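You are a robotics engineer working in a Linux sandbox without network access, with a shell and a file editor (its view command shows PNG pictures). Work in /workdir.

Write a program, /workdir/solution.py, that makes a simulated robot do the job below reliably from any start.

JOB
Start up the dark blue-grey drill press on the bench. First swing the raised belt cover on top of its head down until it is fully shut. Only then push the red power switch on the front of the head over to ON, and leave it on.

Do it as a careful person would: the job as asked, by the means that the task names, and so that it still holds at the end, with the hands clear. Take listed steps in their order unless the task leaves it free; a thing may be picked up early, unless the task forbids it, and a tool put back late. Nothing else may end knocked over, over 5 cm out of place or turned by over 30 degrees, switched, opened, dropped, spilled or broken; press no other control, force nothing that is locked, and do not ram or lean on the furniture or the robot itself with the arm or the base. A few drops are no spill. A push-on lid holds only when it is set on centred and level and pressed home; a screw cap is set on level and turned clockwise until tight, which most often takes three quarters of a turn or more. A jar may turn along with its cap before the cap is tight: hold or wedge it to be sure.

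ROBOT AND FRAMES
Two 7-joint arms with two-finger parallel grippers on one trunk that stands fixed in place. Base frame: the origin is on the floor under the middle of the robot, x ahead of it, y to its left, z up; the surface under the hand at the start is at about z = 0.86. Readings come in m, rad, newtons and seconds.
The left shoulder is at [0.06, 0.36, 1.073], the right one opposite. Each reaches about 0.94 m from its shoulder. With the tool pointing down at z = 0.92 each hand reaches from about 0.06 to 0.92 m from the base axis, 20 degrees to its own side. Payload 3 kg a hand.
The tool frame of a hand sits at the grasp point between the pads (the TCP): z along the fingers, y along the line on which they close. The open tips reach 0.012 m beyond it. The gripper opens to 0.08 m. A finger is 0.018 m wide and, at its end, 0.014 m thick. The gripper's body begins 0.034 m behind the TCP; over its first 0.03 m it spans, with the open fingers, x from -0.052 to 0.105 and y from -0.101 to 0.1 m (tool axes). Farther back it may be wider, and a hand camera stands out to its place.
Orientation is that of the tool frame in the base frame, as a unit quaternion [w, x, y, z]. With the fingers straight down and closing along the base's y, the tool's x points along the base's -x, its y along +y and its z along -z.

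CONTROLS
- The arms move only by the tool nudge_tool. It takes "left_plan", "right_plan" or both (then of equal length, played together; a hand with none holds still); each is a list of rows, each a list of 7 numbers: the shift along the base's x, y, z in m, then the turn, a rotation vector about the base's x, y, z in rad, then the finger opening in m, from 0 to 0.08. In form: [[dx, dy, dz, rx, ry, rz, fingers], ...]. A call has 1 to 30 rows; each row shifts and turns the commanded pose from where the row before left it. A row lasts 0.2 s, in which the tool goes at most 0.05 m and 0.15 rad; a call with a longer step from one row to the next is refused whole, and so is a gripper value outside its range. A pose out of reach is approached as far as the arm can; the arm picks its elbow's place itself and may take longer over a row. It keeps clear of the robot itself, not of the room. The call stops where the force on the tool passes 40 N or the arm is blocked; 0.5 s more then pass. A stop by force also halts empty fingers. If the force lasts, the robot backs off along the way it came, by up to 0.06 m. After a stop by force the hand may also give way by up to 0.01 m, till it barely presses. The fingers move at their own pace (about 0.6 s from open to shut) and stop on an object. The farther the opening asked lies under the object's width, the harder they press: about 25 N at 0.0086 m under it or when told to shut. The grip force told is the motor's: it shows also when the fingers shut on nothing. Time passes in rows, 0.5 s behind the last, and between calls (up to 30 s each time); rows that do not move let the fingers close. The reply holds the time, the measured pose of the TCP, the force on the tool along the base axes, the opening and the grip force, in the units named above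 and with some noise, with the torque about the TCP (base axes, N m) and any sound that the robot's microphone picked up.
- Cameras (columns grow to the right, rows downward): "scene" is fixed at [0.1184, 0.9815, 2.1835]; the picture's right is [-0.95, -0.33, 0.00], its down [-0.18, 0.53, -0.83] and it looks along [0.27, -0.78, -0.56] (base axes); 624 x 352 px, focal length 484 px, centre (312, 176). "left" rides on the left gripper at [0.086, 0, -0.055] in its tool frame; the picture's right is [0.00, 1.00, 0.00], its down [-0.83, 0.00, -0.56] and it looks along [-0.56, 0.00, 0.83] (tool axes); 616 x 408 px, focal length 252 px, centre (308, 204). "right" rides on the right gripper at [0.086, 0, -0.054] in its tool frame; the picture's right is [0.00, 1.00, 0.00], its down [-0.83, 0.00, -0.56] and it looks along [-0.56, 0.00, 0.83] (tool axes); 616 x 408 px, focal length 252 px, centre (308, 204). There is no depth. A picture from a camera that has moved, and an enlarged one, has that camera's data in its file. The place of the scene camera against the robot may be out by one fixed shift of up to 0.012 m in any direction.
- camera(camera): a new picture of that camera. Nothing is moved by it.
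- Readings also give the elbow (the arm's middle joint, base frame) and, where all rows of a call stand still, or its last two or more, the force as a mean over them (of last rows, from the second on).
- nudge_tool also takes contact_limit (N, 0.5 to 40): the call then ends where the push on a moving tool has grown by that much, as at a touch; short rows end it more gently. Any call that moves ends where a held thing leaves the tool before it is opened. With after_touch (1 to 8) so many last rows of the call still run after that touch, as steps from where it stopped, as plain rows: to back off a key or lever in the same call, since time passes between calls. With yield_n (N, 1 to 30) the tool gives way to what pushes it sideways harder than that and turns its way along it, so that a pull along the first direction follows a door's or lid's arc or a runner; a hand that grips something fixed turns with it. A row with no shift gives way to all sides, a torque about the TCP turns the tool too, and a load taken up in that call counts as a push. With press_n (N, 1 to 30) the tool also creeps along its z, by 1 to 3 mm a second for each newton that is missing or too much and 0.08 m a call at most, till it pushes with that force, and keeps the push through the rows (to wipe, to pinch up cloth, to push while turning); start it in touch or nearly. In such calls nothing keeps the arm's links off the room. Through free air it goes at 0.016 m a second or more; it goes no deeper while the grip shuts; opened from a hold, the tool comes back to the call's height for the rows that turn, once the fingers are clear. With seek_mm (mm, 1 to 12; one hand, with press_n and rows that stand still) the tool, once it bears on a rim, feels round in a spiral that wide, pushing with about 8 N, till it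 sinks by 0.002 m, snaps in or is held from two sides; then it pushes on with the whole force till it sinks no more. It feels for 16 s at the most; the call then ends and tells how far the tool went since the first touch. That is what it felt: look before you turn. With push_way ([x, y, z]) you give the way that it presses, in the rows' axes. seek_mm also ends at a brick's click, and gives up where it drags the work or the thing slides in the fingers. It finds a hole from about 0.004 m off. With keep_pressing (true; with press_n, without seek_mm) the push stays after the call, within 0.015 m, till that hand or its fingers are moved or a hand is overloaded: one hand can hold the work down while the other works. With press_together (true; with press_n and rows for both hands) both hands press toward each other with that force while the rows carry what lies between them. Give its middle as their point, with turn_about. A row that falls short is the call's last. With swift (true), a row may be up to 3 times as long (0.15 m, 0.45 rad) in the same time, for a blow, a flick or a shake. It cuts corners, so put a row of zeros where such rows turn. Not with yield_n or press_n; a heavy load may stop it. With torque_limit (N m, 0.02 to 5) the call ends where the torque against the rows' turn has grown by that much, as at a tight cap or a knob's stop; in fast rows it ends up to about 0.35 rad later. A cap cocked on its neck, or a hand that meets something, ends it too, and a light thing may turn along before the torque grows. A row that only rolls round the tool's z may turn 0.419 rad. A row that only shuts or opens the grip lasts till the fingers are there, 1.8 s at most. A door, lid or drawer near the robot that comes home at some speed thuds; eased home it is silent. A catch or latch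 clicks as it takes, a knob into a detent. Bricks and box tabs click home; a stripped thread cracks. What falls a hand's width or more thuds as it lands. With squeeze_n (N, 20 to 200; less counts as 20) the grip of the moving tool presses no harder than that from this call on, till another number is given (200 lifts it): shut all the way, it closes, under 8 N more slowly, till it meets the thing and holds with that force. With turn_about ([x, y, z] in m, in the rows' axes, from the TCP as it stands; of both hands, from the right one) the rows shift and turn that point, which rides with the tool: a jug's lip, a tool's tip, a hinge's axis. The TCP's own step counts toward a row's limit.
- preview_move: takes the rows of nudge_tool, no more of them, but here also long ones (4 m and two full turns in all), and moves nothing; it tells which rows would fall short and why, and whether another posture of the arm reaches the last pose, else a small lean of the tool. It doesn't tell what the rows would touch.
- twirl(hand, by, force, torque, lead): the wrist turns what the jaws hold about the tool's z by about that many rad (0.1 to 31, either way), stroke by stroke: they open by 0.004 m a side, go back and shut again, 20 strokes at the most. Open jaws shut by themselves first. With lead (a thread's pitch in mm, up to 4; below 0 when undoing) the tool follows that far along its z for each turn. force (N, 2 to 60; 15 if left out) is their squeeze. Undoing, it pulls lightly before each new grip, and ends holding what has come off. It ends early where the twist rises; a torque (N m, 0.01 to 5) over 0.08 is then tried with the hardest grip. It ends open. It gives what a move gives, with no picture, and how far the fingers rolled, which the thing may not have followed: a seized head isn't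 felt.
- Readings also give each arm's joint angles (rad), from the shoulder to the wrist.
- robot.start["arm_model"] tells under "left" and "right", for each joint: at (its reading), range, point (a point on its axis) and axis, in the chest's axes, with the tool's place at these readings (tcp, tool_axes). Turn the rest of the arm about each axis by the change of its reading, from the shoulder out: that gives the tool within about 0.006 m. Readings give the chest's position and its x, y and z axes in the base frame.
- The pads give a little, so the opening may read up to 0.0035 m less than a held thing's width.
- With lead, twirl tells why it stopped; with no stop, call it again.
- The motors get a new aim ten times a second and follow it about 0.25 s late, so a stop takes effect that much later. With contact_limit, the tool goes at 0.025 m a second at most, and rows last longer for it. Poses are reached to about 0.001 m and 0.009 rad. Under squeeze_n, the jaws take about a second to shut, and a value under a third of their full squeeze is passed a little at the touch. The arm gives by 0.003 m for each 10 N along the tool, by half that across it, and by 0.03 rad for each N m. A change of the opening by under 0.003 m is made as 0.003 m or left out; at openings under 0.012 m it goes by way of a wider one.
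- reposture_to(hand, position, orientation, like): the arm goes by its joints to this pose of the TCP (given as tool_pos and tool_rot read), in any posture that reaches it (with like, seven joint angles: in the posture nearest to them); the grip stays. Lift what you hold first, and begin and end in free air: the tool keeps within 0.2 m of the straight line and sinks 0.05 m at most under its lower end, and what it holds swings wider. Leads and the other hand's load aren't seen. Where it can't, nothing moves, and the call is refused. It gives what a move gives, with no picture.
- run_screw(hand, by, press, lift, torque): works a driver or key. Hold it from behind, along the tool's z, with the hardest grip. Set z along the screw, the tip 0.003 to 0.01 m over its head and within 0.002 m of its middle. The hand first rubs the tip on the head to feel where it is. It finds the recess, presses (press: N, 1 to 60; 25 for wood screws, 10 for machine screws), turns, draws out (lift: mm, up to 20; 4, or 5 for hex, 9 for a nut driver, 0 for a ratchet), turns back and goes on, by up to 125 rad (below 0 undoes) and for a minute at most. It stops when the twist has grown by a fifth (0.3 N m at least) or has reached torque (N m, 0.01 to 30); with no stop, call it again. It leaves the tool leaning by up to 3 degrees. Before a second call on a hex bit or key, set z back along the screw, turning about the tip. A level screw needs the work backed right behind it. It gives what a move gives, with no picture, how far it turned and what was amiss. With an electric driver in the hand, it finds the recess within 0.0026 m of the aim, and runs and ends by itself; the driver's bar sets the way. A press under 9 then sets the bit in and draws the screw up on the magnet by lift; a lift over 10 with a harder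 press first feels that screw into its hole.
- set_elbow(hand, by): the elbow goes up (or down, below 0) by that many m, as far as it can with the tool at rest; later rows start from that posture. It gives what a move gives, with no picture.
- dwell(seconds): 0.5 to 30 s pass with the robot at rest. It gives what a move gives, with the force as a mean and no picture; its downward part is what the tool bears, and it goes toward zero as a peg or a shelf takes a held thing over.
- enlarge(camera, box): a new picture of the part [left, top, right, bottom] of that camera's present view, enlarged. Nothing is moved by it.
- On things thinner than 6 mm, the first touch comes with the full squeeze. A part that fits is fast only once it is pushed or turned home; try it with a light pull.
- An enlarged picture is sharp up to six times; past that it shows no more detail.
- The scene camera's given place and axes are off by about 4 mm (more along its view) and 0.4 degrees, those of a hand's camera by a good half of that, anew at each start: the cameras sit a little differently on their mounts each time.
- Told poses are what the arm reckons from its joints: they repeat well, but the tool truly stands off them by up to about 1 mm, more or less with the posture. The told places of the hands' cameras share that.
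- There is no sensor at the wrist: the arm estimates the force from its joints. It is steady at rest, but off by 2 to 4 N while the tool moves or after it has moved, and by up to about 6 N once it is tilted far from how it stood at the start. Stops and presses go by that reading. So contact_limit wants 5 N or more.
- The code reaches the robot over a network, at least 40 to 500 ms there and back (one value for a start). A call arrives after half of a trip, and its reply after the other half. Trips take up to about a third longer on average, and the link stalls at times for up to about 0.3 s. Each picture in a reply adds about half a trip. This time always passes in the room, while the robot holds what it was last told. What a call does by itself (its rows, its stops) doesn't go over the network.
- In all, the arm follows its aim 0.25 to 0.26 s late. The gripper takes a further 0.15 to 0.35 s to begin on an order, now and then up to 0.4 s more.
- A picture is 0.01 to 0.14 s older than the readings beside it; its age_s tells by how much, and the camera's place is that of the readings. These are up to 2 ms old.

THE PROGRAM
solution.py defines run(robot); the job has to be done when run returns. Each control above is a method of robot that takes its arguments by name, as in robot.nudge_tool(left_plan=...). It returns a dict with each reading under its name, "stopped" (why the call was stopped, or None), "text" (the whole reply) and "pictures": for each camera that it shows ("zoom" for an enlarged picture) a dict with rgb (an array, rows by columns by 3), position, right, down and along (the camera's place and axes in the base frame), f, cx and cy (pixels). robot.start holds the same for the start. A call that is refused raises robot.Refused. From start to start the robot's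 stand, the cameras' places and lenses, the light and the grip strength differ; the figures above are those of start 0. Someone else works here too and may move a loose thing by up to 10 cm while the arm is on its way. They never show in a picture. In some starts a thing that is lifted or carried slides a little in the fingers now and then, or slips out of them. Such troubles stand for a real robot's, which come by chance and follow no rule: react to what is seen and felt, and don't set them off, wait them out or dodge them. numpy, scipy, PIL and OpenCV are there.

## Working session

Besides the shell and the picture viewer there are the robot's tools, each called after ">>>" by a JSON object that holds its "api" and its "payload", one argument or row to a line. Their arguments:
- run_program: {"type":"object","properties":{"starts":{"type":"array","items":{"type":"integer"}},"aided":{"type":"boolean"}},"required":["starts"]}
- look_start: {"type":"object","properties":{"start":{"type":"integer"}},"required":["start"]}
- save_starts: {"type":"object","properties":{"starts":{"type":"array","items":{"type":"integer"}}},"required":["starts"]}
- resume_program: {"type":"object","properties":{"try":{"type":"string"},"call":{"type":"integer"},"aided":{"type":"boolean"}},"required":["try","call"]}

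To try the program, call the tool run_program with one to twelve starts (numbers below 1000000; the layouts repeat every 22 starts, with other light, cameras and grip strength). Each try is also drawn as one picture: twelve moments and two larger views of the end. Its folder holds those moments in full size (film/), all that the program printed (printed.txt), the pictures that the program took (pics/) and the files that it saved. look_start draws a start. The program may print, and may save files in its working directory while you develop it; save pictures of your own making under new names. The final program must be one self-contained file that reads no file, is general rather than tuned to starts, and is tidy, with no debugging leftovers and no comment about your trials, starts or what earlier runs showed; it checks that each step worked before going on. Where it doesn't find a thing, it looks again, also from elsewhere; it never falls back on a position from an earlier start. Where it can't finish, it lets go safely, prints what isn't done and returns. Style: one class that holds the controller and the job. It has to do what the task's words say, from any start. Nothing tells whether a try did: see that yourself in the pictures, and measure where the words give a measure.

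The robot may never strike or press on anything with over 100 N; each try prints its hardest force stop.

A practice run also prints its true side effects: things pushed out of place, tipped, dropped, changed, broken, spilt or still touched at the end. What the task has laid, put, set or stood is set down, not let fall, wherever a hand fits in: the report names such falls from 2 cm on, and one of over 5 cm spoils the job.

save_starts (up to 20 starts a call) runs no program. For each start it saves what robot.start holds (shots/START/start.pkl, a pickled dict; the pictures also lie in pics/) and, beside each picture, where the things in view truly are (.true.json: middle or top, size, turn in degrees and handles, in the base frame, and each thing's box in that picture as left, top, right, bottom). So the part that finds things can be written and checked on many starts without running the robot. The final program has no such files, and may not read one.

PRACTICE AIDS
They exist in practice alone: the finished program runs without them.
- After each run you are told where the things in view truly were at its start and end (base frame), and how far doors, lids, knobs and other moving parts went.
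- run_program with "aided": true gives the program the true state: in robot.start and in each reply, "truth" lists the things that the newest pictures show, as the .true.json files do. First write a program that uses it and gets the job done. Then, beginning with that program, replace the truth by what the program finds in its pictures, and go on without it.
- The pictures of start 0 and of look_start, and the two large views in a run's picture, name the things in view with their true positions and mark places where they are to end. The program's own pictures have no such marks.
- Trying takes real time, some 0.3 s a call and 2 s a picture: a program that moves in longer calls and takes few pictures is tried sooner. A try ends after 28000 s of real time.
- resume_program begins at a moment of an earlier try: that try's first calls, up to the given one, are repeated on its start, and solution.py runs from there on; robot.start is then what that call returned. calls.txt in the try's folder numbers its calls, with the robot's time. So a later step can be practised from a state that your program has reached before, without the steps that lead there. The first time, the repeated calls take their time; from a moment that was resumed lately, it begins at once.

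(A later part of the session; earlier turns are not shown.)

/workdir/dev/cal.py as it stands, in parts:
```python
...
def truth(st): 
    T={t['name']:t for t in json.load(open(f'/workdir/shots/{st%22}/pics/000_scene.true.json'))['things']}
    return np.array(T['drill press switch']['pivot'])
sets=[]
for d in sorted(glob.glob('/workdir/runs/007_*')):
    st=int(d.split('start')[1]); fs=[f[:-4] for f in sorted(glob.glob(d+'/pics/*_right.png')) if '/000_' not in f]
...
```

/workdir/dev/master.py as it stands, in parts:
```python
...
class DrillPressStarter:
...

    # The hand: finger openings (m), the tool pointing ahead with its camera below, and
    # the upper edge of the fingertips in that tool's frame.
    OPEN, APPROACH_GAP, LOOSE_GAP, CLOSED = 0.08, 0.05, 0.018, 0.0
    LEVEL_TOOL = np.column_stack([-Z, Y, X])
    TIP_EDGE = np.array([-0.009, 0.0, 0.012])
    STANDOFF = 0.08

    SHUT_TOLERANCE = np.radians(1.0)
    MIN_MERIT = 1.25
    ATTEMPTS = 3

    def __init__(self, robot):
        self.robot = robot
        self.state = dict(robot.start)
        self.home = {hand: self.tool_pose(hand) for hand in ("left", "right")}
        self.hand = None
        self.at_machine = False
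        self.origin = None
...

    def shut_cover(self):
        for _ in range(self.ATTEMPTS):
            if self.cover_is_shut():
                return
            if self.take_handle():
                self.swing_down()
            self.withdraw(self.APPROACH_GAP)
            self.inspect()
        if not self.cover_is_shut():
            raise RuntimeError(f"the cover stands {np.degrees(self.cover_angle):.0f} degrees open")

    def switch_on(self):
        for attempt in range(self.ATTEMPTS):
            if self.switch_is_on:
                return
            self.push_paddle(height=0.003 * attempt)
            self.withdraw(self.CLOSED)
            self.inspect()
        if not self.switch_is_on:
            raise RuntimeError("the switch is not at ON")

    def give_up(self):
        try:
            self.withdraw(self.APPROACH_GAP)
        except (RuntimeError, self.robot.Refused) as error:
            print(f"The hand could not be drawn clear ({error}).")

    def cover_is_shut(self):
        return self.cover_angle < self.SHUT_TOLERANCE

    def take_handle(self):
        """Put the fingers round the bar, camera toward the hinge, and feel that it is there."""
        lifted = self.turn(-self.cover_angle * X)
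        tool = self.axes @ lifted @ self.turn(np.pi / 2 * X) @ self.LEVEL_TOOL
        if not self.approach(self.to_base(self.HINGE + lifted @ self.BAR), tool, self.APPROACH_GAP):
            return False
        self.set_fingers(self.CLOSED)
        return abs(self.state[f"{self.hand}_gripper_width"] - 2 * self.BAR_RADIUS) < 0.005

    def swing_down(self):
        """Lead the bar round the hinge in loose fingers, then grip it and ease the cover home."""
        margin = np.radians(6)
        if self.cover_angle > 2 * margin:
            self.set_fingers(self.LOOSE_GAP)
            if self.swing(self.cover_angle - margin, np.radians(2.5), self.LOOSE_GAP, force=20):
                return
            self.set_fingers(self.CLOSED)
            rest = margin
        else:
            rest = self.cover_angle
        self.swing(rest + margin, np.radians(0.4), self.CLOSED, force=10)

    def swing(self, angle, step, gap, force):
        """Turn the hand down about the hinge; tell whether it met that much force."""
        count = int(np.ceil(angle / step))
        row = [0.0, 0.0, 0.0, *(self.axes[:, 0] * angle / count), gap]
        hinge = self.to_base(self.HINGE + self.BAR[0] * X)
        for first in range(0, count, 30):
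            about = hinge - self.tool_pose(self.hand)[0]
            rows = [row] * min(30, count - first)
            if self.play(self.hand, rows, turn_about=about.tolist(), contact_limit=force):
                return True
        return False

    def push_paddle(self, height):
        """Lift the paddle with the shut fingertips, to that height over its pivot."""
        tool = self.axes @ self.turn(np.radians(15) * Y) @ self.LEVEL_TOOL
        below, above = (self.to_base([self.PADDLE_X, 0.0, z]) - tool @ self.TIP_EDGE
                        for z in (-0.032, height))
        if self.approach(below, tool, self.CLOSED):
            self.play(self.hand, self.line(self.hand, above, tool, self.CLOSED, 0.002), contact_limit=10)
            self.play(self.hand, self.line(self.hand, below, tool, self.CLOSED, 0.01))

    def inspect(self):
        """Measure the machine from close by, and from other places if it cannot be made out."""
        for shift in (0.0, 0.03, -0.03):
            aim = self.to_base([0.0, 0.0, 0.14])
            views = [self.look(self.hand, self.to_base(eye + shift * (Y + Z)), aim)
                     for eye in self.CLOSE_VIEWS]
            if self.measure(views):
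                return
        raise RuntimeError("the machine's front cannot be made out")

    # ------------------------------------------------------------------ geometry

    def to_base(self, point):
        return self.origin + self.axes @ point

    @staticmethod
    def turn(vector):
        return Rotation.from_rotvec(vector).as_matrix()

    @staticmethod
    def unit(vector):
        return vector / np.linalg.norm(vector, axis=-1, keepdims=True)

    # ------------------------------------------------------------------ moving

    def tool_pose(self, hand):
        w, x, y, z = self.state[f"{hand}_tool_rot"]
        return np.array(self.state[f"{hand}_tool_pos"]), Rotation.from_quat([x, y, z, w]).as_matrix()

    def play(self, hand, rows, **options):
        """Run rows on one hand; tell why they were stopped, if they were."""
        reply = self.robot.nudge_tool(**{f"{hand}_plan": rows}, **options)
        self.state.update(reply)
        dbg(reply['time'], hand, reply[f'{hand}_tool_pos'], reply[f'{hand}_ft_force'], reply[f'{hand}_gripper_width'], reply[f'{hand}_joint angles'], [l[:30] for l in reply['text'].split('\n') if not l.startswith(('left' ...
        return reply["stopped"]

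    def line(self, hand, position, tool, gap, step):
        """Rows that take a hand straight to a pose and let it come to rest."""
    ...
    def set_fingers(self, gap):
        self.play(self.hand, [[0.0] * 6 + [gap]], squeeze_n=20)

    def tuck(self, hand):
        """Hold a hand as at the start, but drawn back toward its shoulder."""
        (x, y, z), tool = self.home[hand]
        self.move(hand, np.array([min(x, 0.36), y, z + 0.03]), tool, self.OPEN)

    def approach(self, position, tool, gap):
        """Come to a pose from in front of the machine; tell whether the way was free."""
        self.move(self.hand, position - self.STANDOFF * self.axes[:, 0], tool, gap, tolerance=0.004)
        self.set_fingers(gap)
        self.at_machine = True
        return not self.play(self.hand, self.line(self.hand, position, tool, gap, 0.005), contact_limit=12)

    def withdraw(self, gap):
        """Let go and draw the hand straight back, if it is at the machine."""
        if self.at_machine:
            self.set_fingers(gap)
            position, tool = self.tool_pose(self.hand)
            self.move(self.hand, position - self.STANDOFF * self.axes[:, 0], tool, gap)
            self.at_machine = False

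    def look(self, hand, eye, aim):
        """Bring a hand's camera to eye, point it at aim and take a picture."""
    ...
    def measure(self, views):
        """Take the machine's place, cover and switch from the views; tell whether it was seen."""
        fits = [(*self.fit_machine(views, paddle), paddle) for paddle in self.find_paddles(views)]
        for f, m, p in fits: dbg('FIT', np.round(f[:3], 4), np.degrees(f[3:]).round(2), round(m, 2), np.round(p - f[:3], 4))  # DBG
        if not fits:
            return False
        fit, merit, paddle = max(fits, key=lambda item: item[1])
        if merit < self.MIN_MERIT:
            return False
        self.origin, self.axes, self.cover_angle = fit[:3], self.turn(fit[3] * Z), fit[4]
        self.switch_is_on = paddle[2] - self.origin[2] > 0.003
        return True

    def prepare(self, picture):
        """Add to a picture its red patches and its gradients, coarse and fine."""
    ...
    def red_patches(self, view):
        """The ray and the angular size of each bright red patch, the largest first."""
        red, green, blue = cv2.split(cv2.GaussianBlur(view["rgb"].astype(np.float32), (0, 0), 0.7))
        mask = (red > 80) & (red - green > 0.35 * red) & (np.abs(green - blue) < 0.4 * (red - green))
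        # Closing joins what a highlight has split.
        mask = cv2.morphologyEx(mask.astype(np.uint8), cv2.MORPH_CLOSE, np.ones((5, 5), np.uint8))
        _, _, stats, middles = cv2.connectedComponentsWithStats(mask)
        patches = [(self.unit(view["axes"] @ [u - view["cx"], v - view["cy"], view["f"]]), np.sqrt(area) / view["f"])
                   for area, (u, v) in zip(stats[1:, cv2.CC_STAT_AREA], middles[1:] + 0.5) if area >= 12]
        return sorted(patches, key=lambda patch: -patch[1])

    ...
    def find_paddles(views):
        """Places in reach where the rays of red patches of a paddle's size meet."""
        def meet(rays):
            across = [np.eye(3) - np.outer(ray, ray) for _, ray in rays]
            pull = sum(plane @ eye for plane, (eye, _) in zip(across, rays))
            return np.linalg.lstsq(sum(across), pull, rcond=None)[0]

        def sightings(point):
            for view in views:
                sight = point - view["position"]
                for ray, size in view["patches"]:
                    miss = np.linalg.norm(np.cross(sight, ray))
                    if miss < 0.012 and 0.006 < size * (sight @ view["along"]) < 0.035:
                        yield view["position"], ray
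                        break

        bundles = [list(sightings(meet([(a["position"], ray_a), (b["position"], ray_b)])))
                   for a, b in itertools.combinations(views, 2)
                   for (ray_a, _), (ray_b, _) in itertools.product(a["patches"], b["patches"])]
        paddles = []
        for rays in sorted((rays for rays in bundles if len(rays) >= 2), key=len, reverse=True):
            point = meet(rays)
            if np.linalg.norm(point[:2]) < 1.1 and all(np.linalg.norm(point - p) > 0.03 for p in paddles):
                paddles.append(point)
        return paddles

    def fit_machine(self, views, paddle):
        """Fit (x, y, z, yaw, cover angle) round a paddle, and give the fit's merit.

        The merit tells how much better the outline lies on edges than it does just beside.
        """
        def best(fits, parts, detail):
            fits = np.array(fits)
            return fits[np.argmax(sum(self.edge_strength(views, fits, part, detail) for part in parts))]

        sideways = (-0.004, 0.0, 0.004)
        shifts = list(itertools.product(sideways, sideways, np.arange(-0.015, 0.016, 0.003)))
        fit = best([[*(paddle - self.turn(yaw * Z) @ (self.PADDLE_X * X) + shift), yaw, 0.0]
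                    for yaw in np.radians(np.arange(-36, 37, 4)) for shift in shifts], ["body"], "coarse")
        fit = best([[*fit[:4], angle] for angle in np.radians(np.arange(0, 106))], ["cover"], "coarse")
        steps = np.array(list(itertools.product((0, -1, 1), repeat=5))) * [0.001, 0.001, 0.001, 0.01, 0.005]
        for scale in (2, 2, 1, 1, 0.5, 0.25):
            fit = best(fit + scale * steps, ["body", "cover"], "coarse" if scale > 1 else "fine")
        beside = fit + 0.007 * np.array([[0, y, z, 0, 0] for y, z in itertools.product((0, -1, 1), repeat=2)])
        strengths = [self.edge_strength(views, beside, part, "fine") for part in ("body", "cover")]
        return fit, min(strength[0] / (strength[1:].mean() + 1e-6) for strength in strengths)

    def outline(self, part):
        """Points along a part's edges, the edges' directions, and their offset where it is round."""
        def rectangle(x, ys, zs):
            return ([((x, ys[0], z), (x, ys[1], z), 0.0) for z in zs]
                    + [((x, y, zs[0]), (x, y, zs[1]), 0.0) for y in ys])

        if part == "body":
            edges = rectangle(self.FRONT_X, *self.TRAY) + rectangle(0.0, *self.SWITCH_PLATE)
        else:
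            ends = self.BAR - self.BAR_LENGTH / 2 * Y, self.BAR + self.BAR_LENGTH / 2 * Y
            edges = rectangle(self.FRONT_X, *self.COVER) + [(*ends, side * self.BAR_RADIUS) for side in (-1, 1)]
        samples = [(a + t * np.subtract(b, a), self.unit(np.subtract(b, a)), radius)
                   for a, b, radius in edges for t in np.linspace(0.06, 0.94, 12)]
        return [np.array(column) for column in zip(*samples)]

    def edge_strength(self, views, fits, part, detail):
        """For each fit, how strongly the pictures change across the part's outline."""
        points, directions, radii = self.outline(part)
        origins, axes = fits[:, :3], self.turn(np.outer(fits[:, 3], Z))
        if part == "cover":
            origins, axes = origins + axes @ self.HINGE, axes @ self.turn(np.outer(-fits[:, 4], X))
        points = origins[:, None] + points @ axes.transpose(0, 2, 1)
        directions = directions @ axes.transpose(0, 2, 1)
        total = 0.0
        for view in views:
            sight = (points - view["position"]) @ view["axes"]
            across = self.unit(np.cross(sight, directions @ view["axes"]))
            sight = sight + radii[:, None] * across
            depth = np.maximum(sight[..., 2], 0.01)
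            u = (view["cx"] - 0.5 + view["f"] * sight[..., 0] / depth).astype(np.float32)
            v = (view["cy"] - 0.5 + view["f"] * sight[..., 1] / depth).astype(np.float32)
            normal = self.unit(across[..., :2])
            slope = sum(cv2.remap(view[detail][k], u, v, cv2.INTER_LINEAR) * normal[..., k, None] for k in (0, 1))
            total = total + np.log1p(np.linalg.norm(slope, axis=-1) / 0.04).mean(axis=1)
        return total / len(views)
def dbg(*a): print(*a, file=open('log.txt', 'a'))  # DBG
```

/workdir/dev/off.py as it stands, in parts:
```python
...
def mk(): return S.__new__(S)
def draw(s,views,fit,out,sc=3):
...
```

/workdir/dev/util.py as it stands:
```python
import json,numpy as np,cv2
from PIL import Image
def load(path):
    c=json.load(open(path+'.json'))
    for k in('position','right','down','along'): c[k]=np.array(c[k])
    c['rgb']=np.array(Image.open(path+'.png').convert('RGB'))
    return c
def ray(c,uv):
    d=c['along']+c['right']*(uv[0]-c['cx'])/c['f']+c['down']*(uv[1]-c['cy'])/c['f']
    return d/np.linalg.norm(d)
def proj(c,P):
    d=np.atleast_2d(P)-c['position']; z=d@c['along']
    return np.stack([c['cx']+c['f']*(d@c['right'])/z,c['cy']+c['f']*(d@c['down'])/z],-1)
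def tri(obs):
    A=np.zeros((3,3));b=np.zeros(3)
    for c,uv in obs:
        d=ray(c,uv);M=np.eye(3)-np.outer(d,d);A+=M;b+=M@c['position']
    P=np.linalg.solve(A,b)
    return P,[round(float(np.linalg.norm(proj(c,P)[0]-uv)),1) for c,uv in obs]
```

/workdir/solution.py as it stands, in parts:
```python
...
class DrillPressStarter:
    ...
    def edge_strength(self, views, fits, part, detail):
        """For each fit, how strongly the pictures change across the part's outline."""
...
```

```bash
cd /workdir; for d in runs/009_*; do echo $d; grep -E "FIT|heard|stopped" $d/log.txt | sed -E 's/\[(-?[0-9.]+, ){5}(-?[0-9.]+), -?[0-9.]+\]/q6=\2/' | cut -c1-170; done
```

```text
runs/009_start10
FIT [ 0.635  -0.0954  1.3392] [-1.56 58.93] 1.31 [-0.0145  0.0008 -0.0077]
FIT [ 0.6361 -0.0945  1.3353] [-0.43 59.64] 1.58 [-0.0172 -0.0005 -0.0048]
39.9 right [0.593, -0.1243, 1.46] [-1.3, 2.1, -0.5] 0.0095 q6=-0.089 ['stopped in row 17 (right hand)']
FIT [ 0.6371 -0.0941  1.3347] [-1.15  0.07] 1.69 [-0.0188 -0.001  -0.004 ]
62.0 right [0.605, -0.093, 1.3292] [-1.0, 2.5, -2.6] 0.0 q6=0.3 ['heard: click']
FIT [ 0.6366 -0.0945  1.3352] [-0.72  0.07] 1.64 [-0.0212  0.      0.0112]
runs/009_start14
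FIT [ 0.5866 -0.0962  1.3404] [-0.28 60.78] 1.46 [-0.0167  0.0003 -0.0062]
FIT [ 0.5877 -0.0946  1.3406] [-0.86 60.  ] 1.7 [-0.0165 -0.0005 -0.0058]
43.4 right [0.5452, -0.1246, 1.4608] [-3.2, -2.6, 0.2] 0.0102 q6=-0.044 ['stopped in row 25 (right hand)']
FIT [ 0.5876 -0.0948  1.3407] [-0.43 -0.07] 1.77 [-0.0158 -0.0003 -0.0057]
66.8 right [0.5551, -0.0952, 1.3347] [-2.0, -0.1, -1.3] 0.0 q6=0.148 ['heard: click']
FIT [ 0.5882 -0.0947  1.3407] [-0.29  0.  ] 1.77 [-0.0192  0.0003  0.01  ]
runs/009_start25
FIT [ 0.5867 -0.1442  1.3387] [-1.   59.64] 1.53 [-0.0152  0.001  -0.0065]
FIT [ 0.5861 -0.1441  1.3381] [-1.29 59.57] 1.68 [-0.0175  0.     -0.0057]
42.5 right [0.5431, -0.1732, 1.4606] [-0.7, -1.8, 3.8] 0.0095 q6=-0.093 ['stopped in row 20 (right hand)']
FIT [ 0.5865 -0.1443  1.338 ] [-0.14  0.07] 1.74 [-0.0177  0.0003 -0.0057]
66.5 right [0.555, -0.1442, 1.3328] [0.8, -0.2, -0.9] 0.0 q6=0.115 ['heard: click']
FIT [ 0.5868 -0.1448  1.3382] [-0.29 -0.  ] 1.73 [-0.0203  0.0005  0.0105]
runs/009_start3
FIT [ 0.5824 -0.1425  1.3369] [-0.14 60.93] 1.57 [-0.0157 -0.0005 -0.0055]
FIT [ 0.5842 -0.1431  1.3365] [ 1.29 61.57] 1.67 [-0.017   0.     -0.0073]
45.5 right [0.5421, -0.1741, 1.4598] [1.0, -1.5, 0.7] 0.0095 q6=-0.133 ['stopped in row 19 (right hand)']
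FIT [ 0.5845 -0.1429  1.3364] [1.   0.21] 1.86 [-0.0177  0.     -0.007 ]
71.4 right [0.5514, -0.1429, 1.3219] [-1.0, 0.1, -1.8] 0.0 q6=0.147 ['stopped in row 14 (right hand)']
73.1 right [0.5535, -0.1439, 1.2987] [-1.2, 0.0, -1.3] 0.0 q6=0.096 ['heard: click']
FIT [ 0.5847 -0.1429  1.3362] [0.86 0.21] 1.88 [-0.0175  0.     -0.007 ]
97.4 right [0.5526, -0.1425, 1.3344] [-1.3, -2.5, 1.2] 0.0 q6=0.342 ['heard: click']
FIT [ 0.5843 -0.143   1.3364] [ 1.15 -1.43] 1.76 [-0.0188  0.0003  0.009 ]
runs/009_start4
FIT [ 0.6317 -0.0963  1.3393] [-1.71 58.64] 1.4 [-0.0147 -0.0015 -0.0057]
FIT [ 0.6358 -0.0964  1.3389] [-0.72 60.29] 1.67 [-0.0168  0.0003 -0.0063]
41.1 right [0.5919, -0.1263, 1.46] [-0.1, -1.0, 2.0] 0.0096 q6=-0.061 ['stopped in row 20 (right hand)']
FIT [ 0.6371 -0.0958  1.3384] [-0.43  0.07] 1.7 [-0.0185 -0.0003 -0.0055]
63.4 right [0.6048, -0.0959, 1.3324] [-0.7, -0.1, 1.1] 0.0 q6=0.264 ['heard: click']
FIT [ 0.6378 -0.0958  1.3385] [-0.72  0.  ] 1.74 [-0.0222  0.0003  0.011 ]
runs/009_start8
FIT [ 0.5805 -0.0929  1.3413] [-2.57 57.21] 1.31 [-0.0152 -0.0022 -0.0062]
FIT [ 0.584  -0.092   1.3374] [-1.43 59.5 ] 1.75 [-0.0158 -0.0003 -0.0075]
43.4 right [0.5406, -0.1204, 1.4603] [-3.6, -1.0, 1.2] 0.0096 q6=-0.012 ['stopped in row 20 (right hand)']
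FIT [ 0.5866 -0.0925  1.3364] [0.29 0.21] 1.78 [-0.0172  0.001  -0.0073]
66.4 right [0.5552, -0.0934, 1.3312] [-1.3, -1.3, 0.4] 0.0 q6=0.152 ['heard: click']
FIT [ 0.5846 -0.0919  1.3367] [-1.    0.07] 1.74 [-0.0202  0.0003  0.0102]
```

```bash
cd /workdir; sed -n '19,45p' runs/009_start3/log.txt | cut -c1-190; echo; grep -A9 -m1 "^5[0-9].*1.53" runs/009_start25/log.txt | cut -c1-190 | tail -6; cd dev; cat > ov.py <<'EOF'
from off import *
import glob
s=mk()
d='/workdir/runs/009_start3'
fs=[f[:-4] for f in sorted(glob.glob(d+'/pics/*_right.png')) if '/000_' not in f]
V=[s.prepare(load(f)) for f in fs[-3:]]
f=s.fit_machine(V,s.find_paddles(V)[0])[0];print(f)
draw(s,V,f,'/workdir/pics/a.png',sc=4)
EOF
python3 ov.py
```

```text
47.2 right [0.5421, -0.1741, 1.4599] [0.8, -0.4, -1.5] 0.0496 [-0.529, -0.731, 0.742, 2.299, 0.351, -0.127, 1.714] []
48.9 right [0.4615, -0.176, 1.4598] [0.6, -1.3, 0.7] 0.0496 [-0.363, -0.965, 0.627, 2.456, 0.4, -0.019, 1.698] []
53.3 right [0.3992, -0.2595, 1.5317] [0.1, -1.5, -1.5] 0.0795 [0.777, -0.862, -0.246, 1.929, -0.176, 1.138, -0.035] []
55.9 right [0.3814, -0.168, 1.5306] [-1.4, -1.5, -0.3] 0.0795 [0.513, -0.73, 0.106, 1.871, -0.333, 1.185, 0.489] []
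58.7 right [0.3912, -0.0733, 1.5309] [-1.5, -0.8, 0.0] 0.0795 [0.187, -0.412, 0.59, 1.482, -0.574, 1.559, 1.012] []
FIT [ 0.5845 -0.1429  1.3364] [1.   0.21] 1.86 [-0.0177  0.     -0.007 ]
62.2 right [0.4725, -0.1453, 1.2983] [-1.1, -1.0, 0.1] 0.0294 [0.002, -0.791, 0.353, 2.567, -1.136, 0.18, 1.433] []
63.2 right [0.4725, -0.1448, 1.299] [-0.4, -1.6, 0.5] 0.0 [0.003, -0.789, 0.353, 2.566, -1.134, 0.18, 1.431] []
67.7 right [0.5526, -0.1434, 1.2983] [-1.5, -0.1, 0.3] 0.0 [-0.22, -0.546, 0.468, 2.342, -1.365, 0.105, 1.637] []
71.4 right [0.5514, -0.1429, 1.3219] [-1.0, 0.1, -1.8] 0.0 [-0.134, -0.545, 0.405, 2.328, -1.237, 0.147, 1.485] ['stopped in row 14 (right hand)']
73.1 right [0.5535, -0.1439, 1.2987] [-1.2, 0.0, -1.3] 0.0 [-0.211, -0.541, 0.456, 2.344, -1.342, 0.096, 1.604] ['heard: click']
74.2 right [0.5535, -0.1438, 1.2987] [-1.4, 0.0, -1.1] 0.0 [-0.209, -0.541, 0.456, 2.344, -1.342, 0.098, 1.602] []
75.9 right [0.4735, -0.1456, 1.2986] [-1.6, -0.6, -0.6] 0.0 [0.026, -0.778, 0.33, 2.564, -1.138, 0.183, 1.417] []
78.6 right [0.3988, -0.2578, 1.5305] [-0.4, -1.3, -0.5] 0.0795 [1.002, -0.911, -0.312, 1.922, -0.374, 1.18, 0.108] []
81.1 right [0.3812, -0.1663, 1.531] [0.2, -0.2, -1.2] 0.0795 [0.717, -0.714, 0.026, 1.855, -0.497, 1.241, 0.602] []
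83.5 right [0.3929, -0.0722, 1.5305] [-3.0, 0.7, -2.0] 0.0795 [0.494, -0.339, 0.419, 1.461, -0.716, 1.63, 1.087] []
FIT [ 0.5847 -0.1429  1.3362] [0.86 0.21] 1.88 [-0.0175  0.     -0.007 ]
87.2 right [0.4727, -0.1443, 1.2987] [-1.1, -1.3, -0.1] 0.0249 [0.372, -0.719, 0.103, 2.531, -1.403, 0.403, 1.58] []
88.2 right [0.4727, -0.1442, 1.2984] [-0.7, -1.9, -0.4] 0.0 [0.372, -0.719, 0.106, 2.531, -1.4, 0.41, 1.58] []
92.7 right [0.5526, -0.1443, 1.2984] [-0.7, -0.4, -0.1] 0.0 [0.293, -0.471, 0.079, 2.328, -1.564, 0.323, 1.691] []
97.4 right [0.5526, -0.1425, 1.3344] [-1.3, -2.5, 1.2] 0.0 [0.326, -0.483, 0.059, 2.285, -1.405, 0.342, 1.518] ['heard: click']
99.4 right [0.5527, -0.143, 1.2995] [0.3, -0.5, 0.0] 0.0 [0.286, -0.471, 0.093, 2.327, -1.55, 0.333, 1.688] []
100.5 right [0.5526, -0.1431, 1.2996] [0.2, -0.3, 0.1] 0.0 [0.286, -0.471, 0.091, 2.327, -1.55, 0.333, 1.688] []
102.2 right [0.4723, -0.1447, 1.2987] [-0.9, -1.1, 1.0] 0.0 [0.37, -0.721, 0.108, 2.531, -1.395, 0.41, 1.576] []
104.8 right [0.3989, -0.2565, 1.5306] [-0.7, -2.1, 0.5] 0.0801 [1.107, -0.932, -0.337, 1.909, -0.464, 1.216, 0.171] []
107.3 right [0.3813, -0.1659, 1.531] [-0.7, -0.1, -1.3] 0.0801 [0.859, -0.71, -0.035, 1.841, -0.585, 1.288, 0.66] []
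109.9 right [0.3925, -0.0718, 1.5308] [-3.0, -2.1, -1.5] 0.0801 [0.627, -0.311, 0.342, 1.445, -0.775, 1.674, 1.117] []

58.0 right [0.4747, -0.1443, 1.3005] [0.3, -1.3, 2.0] 0.0 [-0.091, -0.815, 0.424, 2.578, -1.002, 0.133, 1.347] []
62.1 right [0.5551, -0.1439, 1.3003] [0.4, -0.4, 0.5] 0.0 [-0.429, -0.625, 0.627, 2.375, -1.105, 0.009, 1.47] []
66.5 right [0.555, -0.1442, 1.3328] [0.8, -0.2, -0.9] 0.0 [-0.255, -0.578, 0.501, 2.334, -1.002, 0.115, 1.302] ['heard: click']
68.2 right [0.5541, -0.1445, 1.3001] [-0.3, -1.1, 2.9] 0.0 [-0.433, -0.63, 0.627, 2.379, -1.1, 0.002, 1.466] []
69.1 right [0.5542, -0.1446, 1.3003] [-0.4, -0.7, 2.8] 0.0 [-0.433, -0.63, 0.627, 2.379, -1.098, 0.002, 1.464] []
70.6 right [0.474, -0.1436, 1.3006] [-0.6, -1.6, 1.7] 0.0 [-0.089, -0.817, 0.429, 2.576, -1.002, 0.143, 1.353] []
[ 0.5843 -0.143   1.3364  0.02   -0.025 ]
```

View /workdir/pics/a.png

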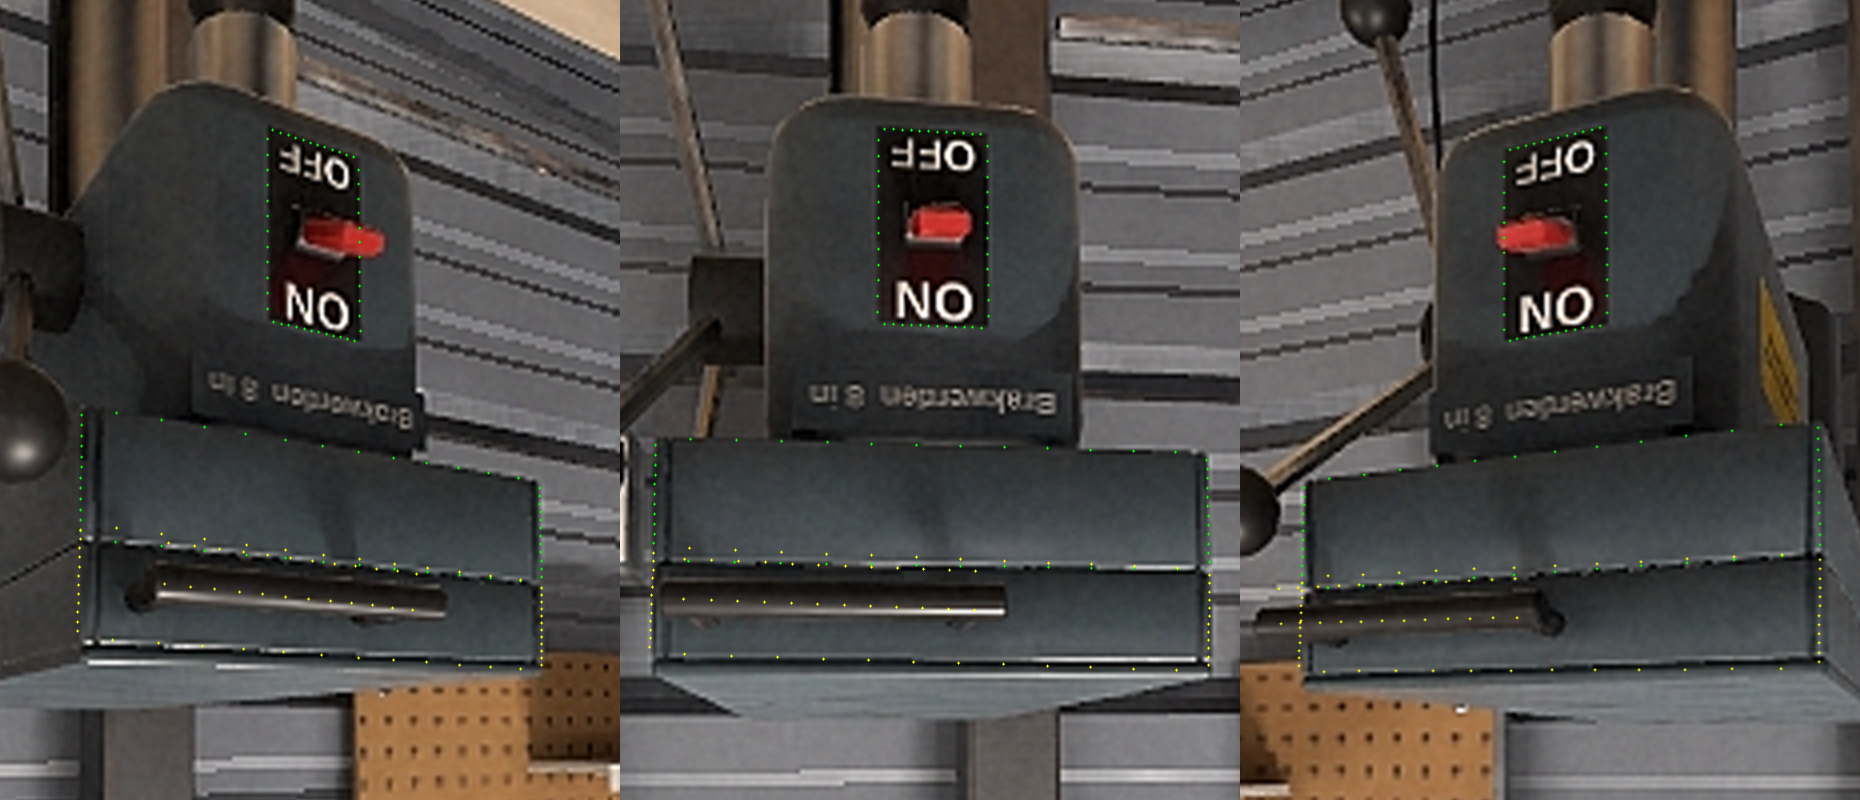

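```bash
cd /workdir/dev; cat > false.py <<'EOF'
from off import *
import glob,pickle,os
from solution import X,Y,Z
s=mk(); rng=np.random.default_rng(0)
cache=pickle.load(open('fits.pkl','rb')) if os.path.exists('fits.pkl') else {}
base=s.outline
def outline(part):
    if part!='face': return base(part)
    S_=[((-0.015,y,z),d,0.0) for y in np.linspace(-.065,.065,9) for z in (.082,.090,.098) for d in (Y,Z)]
    return [np.array(c) for c in zip(*S_)]
s.outline=outline
R={'survey':([],[]),'close':([],[])}
for d in sorted(glob.glob('/workdir/runs/007_*')+glob.glob('/workdir/runs/009_*')):
    fs=[f[:-4] for f in sorted(glob.glob(d+'/pics/*.png')) if '/000_' not in f]
    V=[s.prepare(load(f)) for f in fs]
    for k,G in enumerate((V[:2],V[2:5],V[5:8],V[8:11])):
        if (d,k) not in cache:
            ps=s.find_paddles(G); fits=[s.fit_machine(G,ps[0])]
            while len(fits)<26:
                o=rng.uniform(-1,1,3)*[0.2,0.3,0.25]+[0,0,-0.12]
                if np.linalg.norm(o)>0.04: fits.append(s.fit_machine(G,ps[0]+o))
            cache[d,k]=fits
        F=np.array([f for f,m in cache[d,k]]); M=np.array([m for f,m in cache[d,k]])
        b,c,fa=(s.edge_strength(G,F,p,'fine') for p in('body','cover','face'))
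        feats=np.c_[M,b,c,fa,np.minimum(b,c)-fa,b-fa,b/(fa+.1),(b+c)/2-fa]
        T,Fa=R['survey' if k==0 else 'close']; T.append(feats[0]); Fa.extend(feats[1:])
pickle.dump(cache,open('fits.pkl','wb'))
np.set_printoptions(precision=2,linewidth=150)
print('M b c face min-face b-face b/face mean-face')
for k,(T,F) in R.items():
    T=np.array(T);F=np.array(F);print(k);print(' true min',T.min(0));print(' true med',np.median(T,0));print(' true max',T.max(0));print(' false max',F.max(0));print(' false 98',np.percentile(F,98,axis=0));print(' false med',np.median(F,0))
EOF
time python3 false.py
```

```text
M b c face min-face b-face b/face mean-face
survey
 true min [1.31 1.25 1.16 0.39 0.71 0.84 2.47 0.82]
 true med [1.4  1.44 1.45 0.42 1.01 1.02 2.85 1.06]
 true max [1.57 1.67 1.68 0.46 1.25 1.25 3.23 1.26]
 false max [1.59 1.42 1.32 1.47 0.51 0.6  2.73 0.74]
 false 98 [1.39 1.22 1.21 1.3  0.43 0.51 2.01 0.55]
 false med [1.16 0.81 0.9  0.57 0.16 0.18 1.12 0.27]
close
 true min [1.58 1.46 1.39 0.28 1.08 1.14 3.46 1.11]
 true med [1.74 1.65 1.51 0.32 1.2  1.31 3.88 1.24]
 true max [1.89 1.88 1.71 0.37 1.4  1.56 4.54 1.48]
 false max [1.74 1.07 1.25 1.12 0.55 0.6  2.22 0.69]
 false 98 [1.44 0.97 1.08 0.79 0.45 0.5  1.94 0.54]
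 false med [1.12 0.55 0.72 0.4  0.03 0.05 0.88 0.2 ]
real	3m41.785s
user	3m45.992s
sys	0m3.522s
```

```bash
cd /workdir; python3 - <<'EOF'
s=open('dev/master.py').read()
def rep(a,b):
    global s
    assert s.count(a)==1,a
    s=s.replace(a,b)
rep("""    SHUT_TOLERANCE = np.radians(1.0)
    MIN_MERIT = 1.25
""","""    SHUT_TOLERANCE = np.radians(2.5)
    MIN_MERIT = 0.62
""")
rep(s[s.index("    def shut_cover(self):"):s.index("    def give_up(self):")],'''    def shut_cover(self):
        """The cover counts as shut when it was felt on its seat and still looks shut once let go."""
        for _ in range(self.ATTEMPTS):
            seated = self.take_handle() and self.swing_down() and self.press_home()
            self.withdraw(self.APPROACH_GAP)
            self.inspect()
            if seated and self.cover_angle < self.SHUT_TOLERANCE:
                return
        raise RuntimeError(f"the cover did not seat; it stands at {np.degrees(self.cover_angle):.0f} degrees")

    def switch_on(self):
        for attempt in range(self.ATTEMPTS):
            self.push_paddle(height=0.003 * attempt)
            self.withdraw(self.CLOSED)
            self.inspect()
            if self.switch_is_on:
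                return
        raise RuntimeError("the switch did not stay at ON")

''')
rep('''    def cover_is_shut(self):
        return self.cover_angle < self.SHUT_TOLERANCE

''','')
rep(s[s.index("    def swing_down(self):"):s.index("    def swing(self")],'''    def swing_down(self):
        """Lead the bar round the hinge in loose fingers, then grip it and ease the cover down."""
        margin = np.radians(6)
        rest = self.cover_angle
        if rest > 2 * margin:
            self.set_fingers(self.LOOSE_GAP)
            if self.swing(rest - margin, np.radians(2.5), self.LOOSE_GAP, force=20) or not self.grip_bar():
                return False
            rest = margin
        return self.swing(rest + margin, np.radians(0.4), self.CLOSED, force=10)

    def press_home(self):
        """Press the gripped bar down in small steps; tell whether it came to sink no more."""
        step = 0.003
        rows = [[0.0, 0.0, -step / 3, 0.0, 0.0, 0.0, self.CLOSED]] * 3 + [[0.0] * 6 + [self.CLOSED]]
        for _ in range(5):
            before = self.tool_pose(self.hand)[0][2]
            self.play(self.hand, rows)
            if before - self.tool_pose(self.hand)[0][2] < step / 2:
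                return True
        return False

''')
rep('''        if not self.approach(self.to_base(self.HINGE + lifted @ self.BAR), tool, self.APPROACH_GAP):
            return False
        self.set_fingers(self.CLOSED)
''','''        bar = self.to_base(self.HINGE + lifted @ self.BAR)
        return self.approach(bar, tool, self.APPROACH_GAP) and self.grip_bar()

    def grip_bar(self):
        """Shut the fingers; tell whether the bar is between them."""
        self.set_fingers(self.CLOSED)
''')
rep('"""Put the fingers round the bar, camera toward the hinge, and feel that it is there."""','"""Grip the middle of the bar from the front, with the camera toward the hinge."""')
rep(s[s.index("    def push_paddle(self"):s.index("    def inspect(self")],'''    def push_paddle(self, height):
        """Lift the paddle with the shut fingertips, to that height over its pivot.

        The stroke slants outward as the paddle's tip does, so that the tip need not slide.
        """
        tool = self.axes @ self.turn(np.radians(15) * Y) @ self.LEVEL_TOOL
        below = self.to_base([self.PADDLE_X + 0.003, 0.0, -0.032]) - tool @ self.TIP_EDGE
        above = self.to_base([self.PADDLE_X - 0.002, 0.0, height]) - tool @ self.TIP_EDGE
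        if self.approach(below, tool, self.CLOSED):
            self.play(self.hand, self.line(self.hand, above, tool, self.CLOSED, 0.002), contact_limit=15)
            self.play(self.hand, self.line(self.hand, below, tool, self.CLOSED, 0.01))

''')
rep("""        fits = [(*self.fit_machine(views, paddle), paddle) for paddle in self.find_paddles(views)]
""","""        fits = [(*self.fit_machine(seen_in, paddle), paddle) for paddle, seen_in in self.find_paddles(views)]
""")
rep(s[s.index('        """Places in reach where'):s.index("    def fit_machine(")],'''        """Places in reach where rays to red patches of a paddle's size meet, each with its views."""
        def meet(rays):
            across = [np.eye(3) - np.outer(ray, ray) for _, ray in rays]
            pull = sum(plane @ view["position"] for plane, (view, _) in zip(across, rays))
            return np.linalg.lstsq(sum(across), pull, rcond=None)[0]

        def sightings(point):
            for view in views:
                sight = point - view["position"]
                for ray, size in view["patches"]:
                    miss = np.linalg.norm(np.cross(sight, ray))
                    if miss < 0.012 and 0.006 < size * (sight @ view["along"]) < 0.035:
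                        yield view, ray
                        break

        bundles = [list(sightings(meet([(a, ray_a), (b, ray_b)])))
                   for a, b in itertools.combinations(views, 2)
                   for (ray_a, _), (ray_b, _) in itertools.product(a["patches"], b["patches"])]
        paddles = []
        for rays in sorted((rays for rays in bundles if len(rays) >= 2), key=len, reverse=True):
            point = meet(rays)
            is_new = all(np.linalg.norm(point - other) > 0.03 for other, _ in paddles)
            if is_new and np.linalg.norm(point[:2]) < 1.1:
                paddles.append((point, [view for view, _ in rays]))
        return paddles

''')
rep("The merit tells how much better the outline lies on edges than it does just beside.","The merit is high where both outlines lie on edges and the tray's face is plain.")
rep(s[s.index("        beside = fit + 0.007"):s.index("        samples = [(a + t")],'''        body, cover, face = (self.edge_strength(views, fit[None], part, "fine")[0]
                             for part in ("body", "cover", "face"))
        return fit, min(body, cover) - face

    def outline(self, part):
        """Points along a part's lines, the lines' directions, and their offset where it is round."""
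        def rectangle(x, ys, zs):
            return ([((x, ys[0], z), (x, ys[1], z), 0.0) for z in zs]
                    + [((x, y, zs[0]), (x, y, zs[1]), 0.0) for y in ys])

        if part == "body":
            edges = rectangle(self.FRONT_X, *self.TRAY) + rectangle(0.0, *self.SWITCH_PLATE)
        elif part == "face":
            edges = rectangle(self.FRONT_X, *np.add(self.TRAY, ((0.02, -0.02), (0.011, -0.011))))
        else:
            ends = self.BAR - self.BAR_LENGTH / 2 * Y, self.BAR + self.BAR_LENGTH / 2 * Y
            edges = rectangle(self.FRONT_X, *self.COVER) + [(*ends, side * self.BAR_RADIUS) for side in (-1, 1)]
''')
rep("across the part's outline.","across the part's lines.")
open('dev/master.py','w').write(s)
EOF
cp dev/master.py solution.py
cat > dev/stress.py <<'EOF'
from off import *
import glob,pickle
solution.dbg=lambda *a:None
s=mk(); rng=np.random.default_rng(int(sys.argv[1]))
def truth(st):
    T={t['name']:t for t in json.load(open(f'/workdir/shots/{st%22}/pics/000_scene.true.json'))['things']}
    return np.array(T['drill press switch']['pivot'])
cache=pickle.load(open('fits.pkl','rb'))
rows=[];fm=[]
for d in sorted(glob.glob('/workdir/runs/007_*')+glob.glob('/workdir/runs/009_*')):
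    t=truth(int(d.split('start')[1]))
    fs=[f[:-4] for f in sorted(glob.glob(d+'/pics/*.png')) if '/000_' not in f]
    P=[load(f) for f in fs]
    for rep in range(4):
        gain=rng.uniform(.6,1.4)*rng.uniform(.88,1.12,3) if rep else np.ones(3); bl=rng.uniform(.3,1.0); nz=rng.uniform(0,6)
        def aug(p):
            if not rep: return p
            im=cv2.GaussianBlur(p['rgb'].astype(np.float32),(0,0),bl)*gain+rng.normal(0,nz,p['rgb'].shape)
            return dict(p,rgb=np.clip(im,0,255).astype(np.uint8))
        V=[s.prepare(aug(p)) for p in P]
        for k,(G,a,on) in enumerate(((V[:2],60,0),(V[2:5],60,0),(V[5:8],0,0),(V[-3:],0,1))):
            if not rep: F=np.array([f for f,m in cache[d,k][1:]]); b,c,fa=(s.edge_strength(G,F,p,'fine') for p in('body','cover','face')); fm+=list(np.minimum(b,c)-fa)
            fits=[(*s.fit_machine(g,p),p) for p,g in s.find_paddles(G)]
            if not fits: print('NONE',d,k,gain,bl,nz); continue
            f,m,p=max(fits,key=lambda x:x[1])
            r=[k,rep,*((f[:3]-t)*1000),np.degrees(f[3]),np.degrees(f[4])-a,m,(p[2]-f[2])*1000,len(fits)]
            rows.append(r)
            if m<s.MIN_MERIT or np.abs(r[2:5]).max()>(10 if k==0 else 5) or abs(r[6])>(4 if k==0 else 2) or (r[8]>3)!=on: print('BAD',d[-12:],np.round(r,2),gain.round(2),round(bl,1),round(nz,1))
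R=np.array(rows);np.set_printoptions(precision=2,linewidth=150)
for k in range(4):
    for a in(0,1):
        r=R[(R[:,0]==k)&((R[:,1]>0)==a)][:,2:]; print(k,a,'min',r.min(0),'max',r.max(0))
print('false',np.sort(fm)[-8:])
EOF
cd dev; time python3 stress.py 0
```

```text
0 0 min [-4.48 -1.63 -1.14 -2.57 -2.79  0.71 -7.75  1.  ] max [ 1.67  4.35  3.31 -0.14  0.93  1.24 -5.5   2.  ]
0 1 min [-4.68 -2.53 -0.99 -3.86 -2.79  0.63 -8.5   1.  ] max [ 1.99  3.49  3.54 -0.13  1.07  1.11 -5.25 51.  ]
1 0 min [-2.33 -1.36 -3.39 -1.43 -0.72  1.09 -7.75  1.  ] max [ 2.74  2.97  2.59  1.29  1.57  1.34 -4.75  1.  ]
1 1 min [-2.43 -1.24 -2.82 -1.86 -0.72  0.92 -9.    1.  ] max [ 2.62  2.95  2.67  2.01  1.29  1.33 -4.   67.  ]
2 0 min [-1.13 -0.81 -3.38 -1.15 -0.07  1.11 -7.75  1.  ] max [ 2.64  2.47  2.69  1.    0.21  1.34 -4.    1.  ]
2 1 min [-1.21 -1.02 -3.54 -1.29 -0.21  0.84 -8.    1.  ] max [ 2.67  3.12  2.95  1.29  0.43  1.25 -3.   78.  ]
3 0 min [-1.61 -0.83 -3.72 -1.   -1.43  1.08  8.75  1.  ] max [ 3.18  3.09  2.74  1.15  0.5   1.35 11.25  1.  ]
3 1 min [-1.9  -0.9  -3.39 -1.43 -0.14  0.86  7.75  1.  ] max [ 3.79  2.97  2.91  1.58  0.5   1.29 12.75 74.  ]
false [0.55 0.56 0.56 0.56 0.56 0.57 0.59 0.6 ]
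real	4m34.417s
user	4m36.098s
sys	0m1.339s
```

```bash
cd /workdir; python3 - <<'EOF'
s=open('dev/master.py').read()
a=s.index('        """The ray and the angular size of each'); b=s.index("    @staticmethod\n    def find_paddles")
s=s[:a]+'''        """The ray and the angular size of the strongest red patches, the strongest first."""
        red, green, blue = cv2.split(cv2.GaussianBlur(view["rgb"].astype(np.float32), (0, 0), 0.7))
        redness = np.maximum(0.65 * red - green, 0)
        mask = (redness > 0) & (red > 80) & (np.abs(green - blue) < 0.4 * (red - green))
        # Closing joins what a highlight has split.
        mask = cv2.morphologyEx(mask.astype(np.uint8), cv2.MORPH_CLOSE, np.ones((5, 5), np.uint8))
        _, labels, stats, middles = cv2.connectedComponentsWithStats(mask)
        areas = stats[:, cv2.CC_STAT_AREA]
        strongest = np.argsort(-np.bincount(labels.ravel(), weights=redness.ravel()))
        chosen = [label for label in strongest if label > 0 and areas[label] >= 12][:10]
        return [(self.unit(view["axes"] @ [u - view["cx"], v - view["cy"], view["f"]]), np.sqrt(area) / view["f"])
                for area, (u, v) in zip(areas[chosen], middles[chosen] + 0.5)]

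'''+s[b:]
open('dev/master.py','w').write(s)
EOF
cp dev/master.py solution.py; (cd dev; python3 stress.py 0 > stress0.txt 2>&1; cat stress0.txt)
cat >> solution.py <<'EOF'

class Faulty(DrillPressStarter):
    n=0; looks=0; pushes=0
    def mode(self):
        return 0 if self.home['right'][0][0]<0.5 else (1 if self.first[0]>0.61 else 2)
    def measure(self, views):
        self.looks+=1
        if self.looks==1 and self.home['right'][0][0]<0.5: return False
        ok=super().measure(views)
        if not hasattr(self,'first'): self.first=self.origin.copy()
        dbg('truth',[(t['name'],t['now']) for t in self.state.get('truth',[]) if t['name'] in('belt cover','drill press switch')])
        return ok
    def inspect(self):
        if self.mode()==2 and self.hand=='right':
            self.tuck('right'); self.hand='left'
            self.look('left',np.array([0.27,0.32,1.45]),np.array([1.27,-0.13,1.35]))
        super().inspect()
    def take_handle(self):
        self.n+=1
        if self.mode()==0 and self.n==1: self.origin=self.origin+[-0.03,0,0]
        return super().take_handle()
    def swing(self, angle, step, gap, force):
        if self.mode()==1 and self.n==1:
            super().swing(np.radians(35),step,gap,force); return True
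        if self.mode()==1 and self.n==2 and gap==0:
            super().swing(np.radians(2.5),step,gap,force); return False
        if self.mode()==0 and gap==0:
            super().swing(np.radians(3),step,gap,force); return True
        return super().swing(angle,step,gap,force)
    def push_paddle(self,height):
        self.pushes+=1
        super().push_paddle(-0.014 if self.mode()==1 and self.pushes==1 else height)
def run(robot): Faulty(robot).run()
EOF
```

```text
0 0 min [-4.48 -1.63 -1.14 -2.57 -2.79  0.71 -7.75  1.  ] max [ 1.67  4.35  3.31 -0.14  0.93  1.24 -5.5   2.  ]
0 1 min [-4.68 -2.53 -0.99 -3.86 -2.79  0.63 -8.5   1.  ] max [ 1.99  3.49  3.54 -0.13  1.07  1.11 -5.25  7.  ]
1 0 min [-2.33 -1.36 -3.39 -1.43 -0.72  1.09 -7.75  1.  ] max [ 2.74  2.97  2.59  1.29  1.57  1.34 -4.75  1.  ]
1 1 min [-2.43 -1.24 -2.82 -1.86 -0.72  0.92 -9.    1.  ] max [ 2.62  2.95  2.67  2.01  1.29  1.33 -4.   16.  ]
2 0 min [-1.13 -0.81 -3.38 -1.15 -0.07  1.11 -7.75  1.  ] max [ 2.64  2.47  2.69  1.    0.21  1.34 -4.    1.  ]
2 1 min [-1.21 -1.02 -3.54 -1.29 -0.21  0.84 -8.    1.  ] max [ 2.67  3.12  2.95  1.29  0.43  1.25 -3.   13.  ]
3 0 min [-1.61 -0.83 -3.72 -1.   -1.43  1.08  8.75  1.  ] max [ 3.18  3.09  2.74  1.15  0.5   1.35 11.25  1.  ]
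3 1 min [-1.9  -0.9  -3.39 -1.43 -0.14  0.86  7.75  1.  ] max [ 3.79  2.97  2.91  1.58  0.5   1.29 12.75 13.  ]
false [0.55 0.56 0.56 0.56 0.56 0.57 0.59 0.6 ]
```

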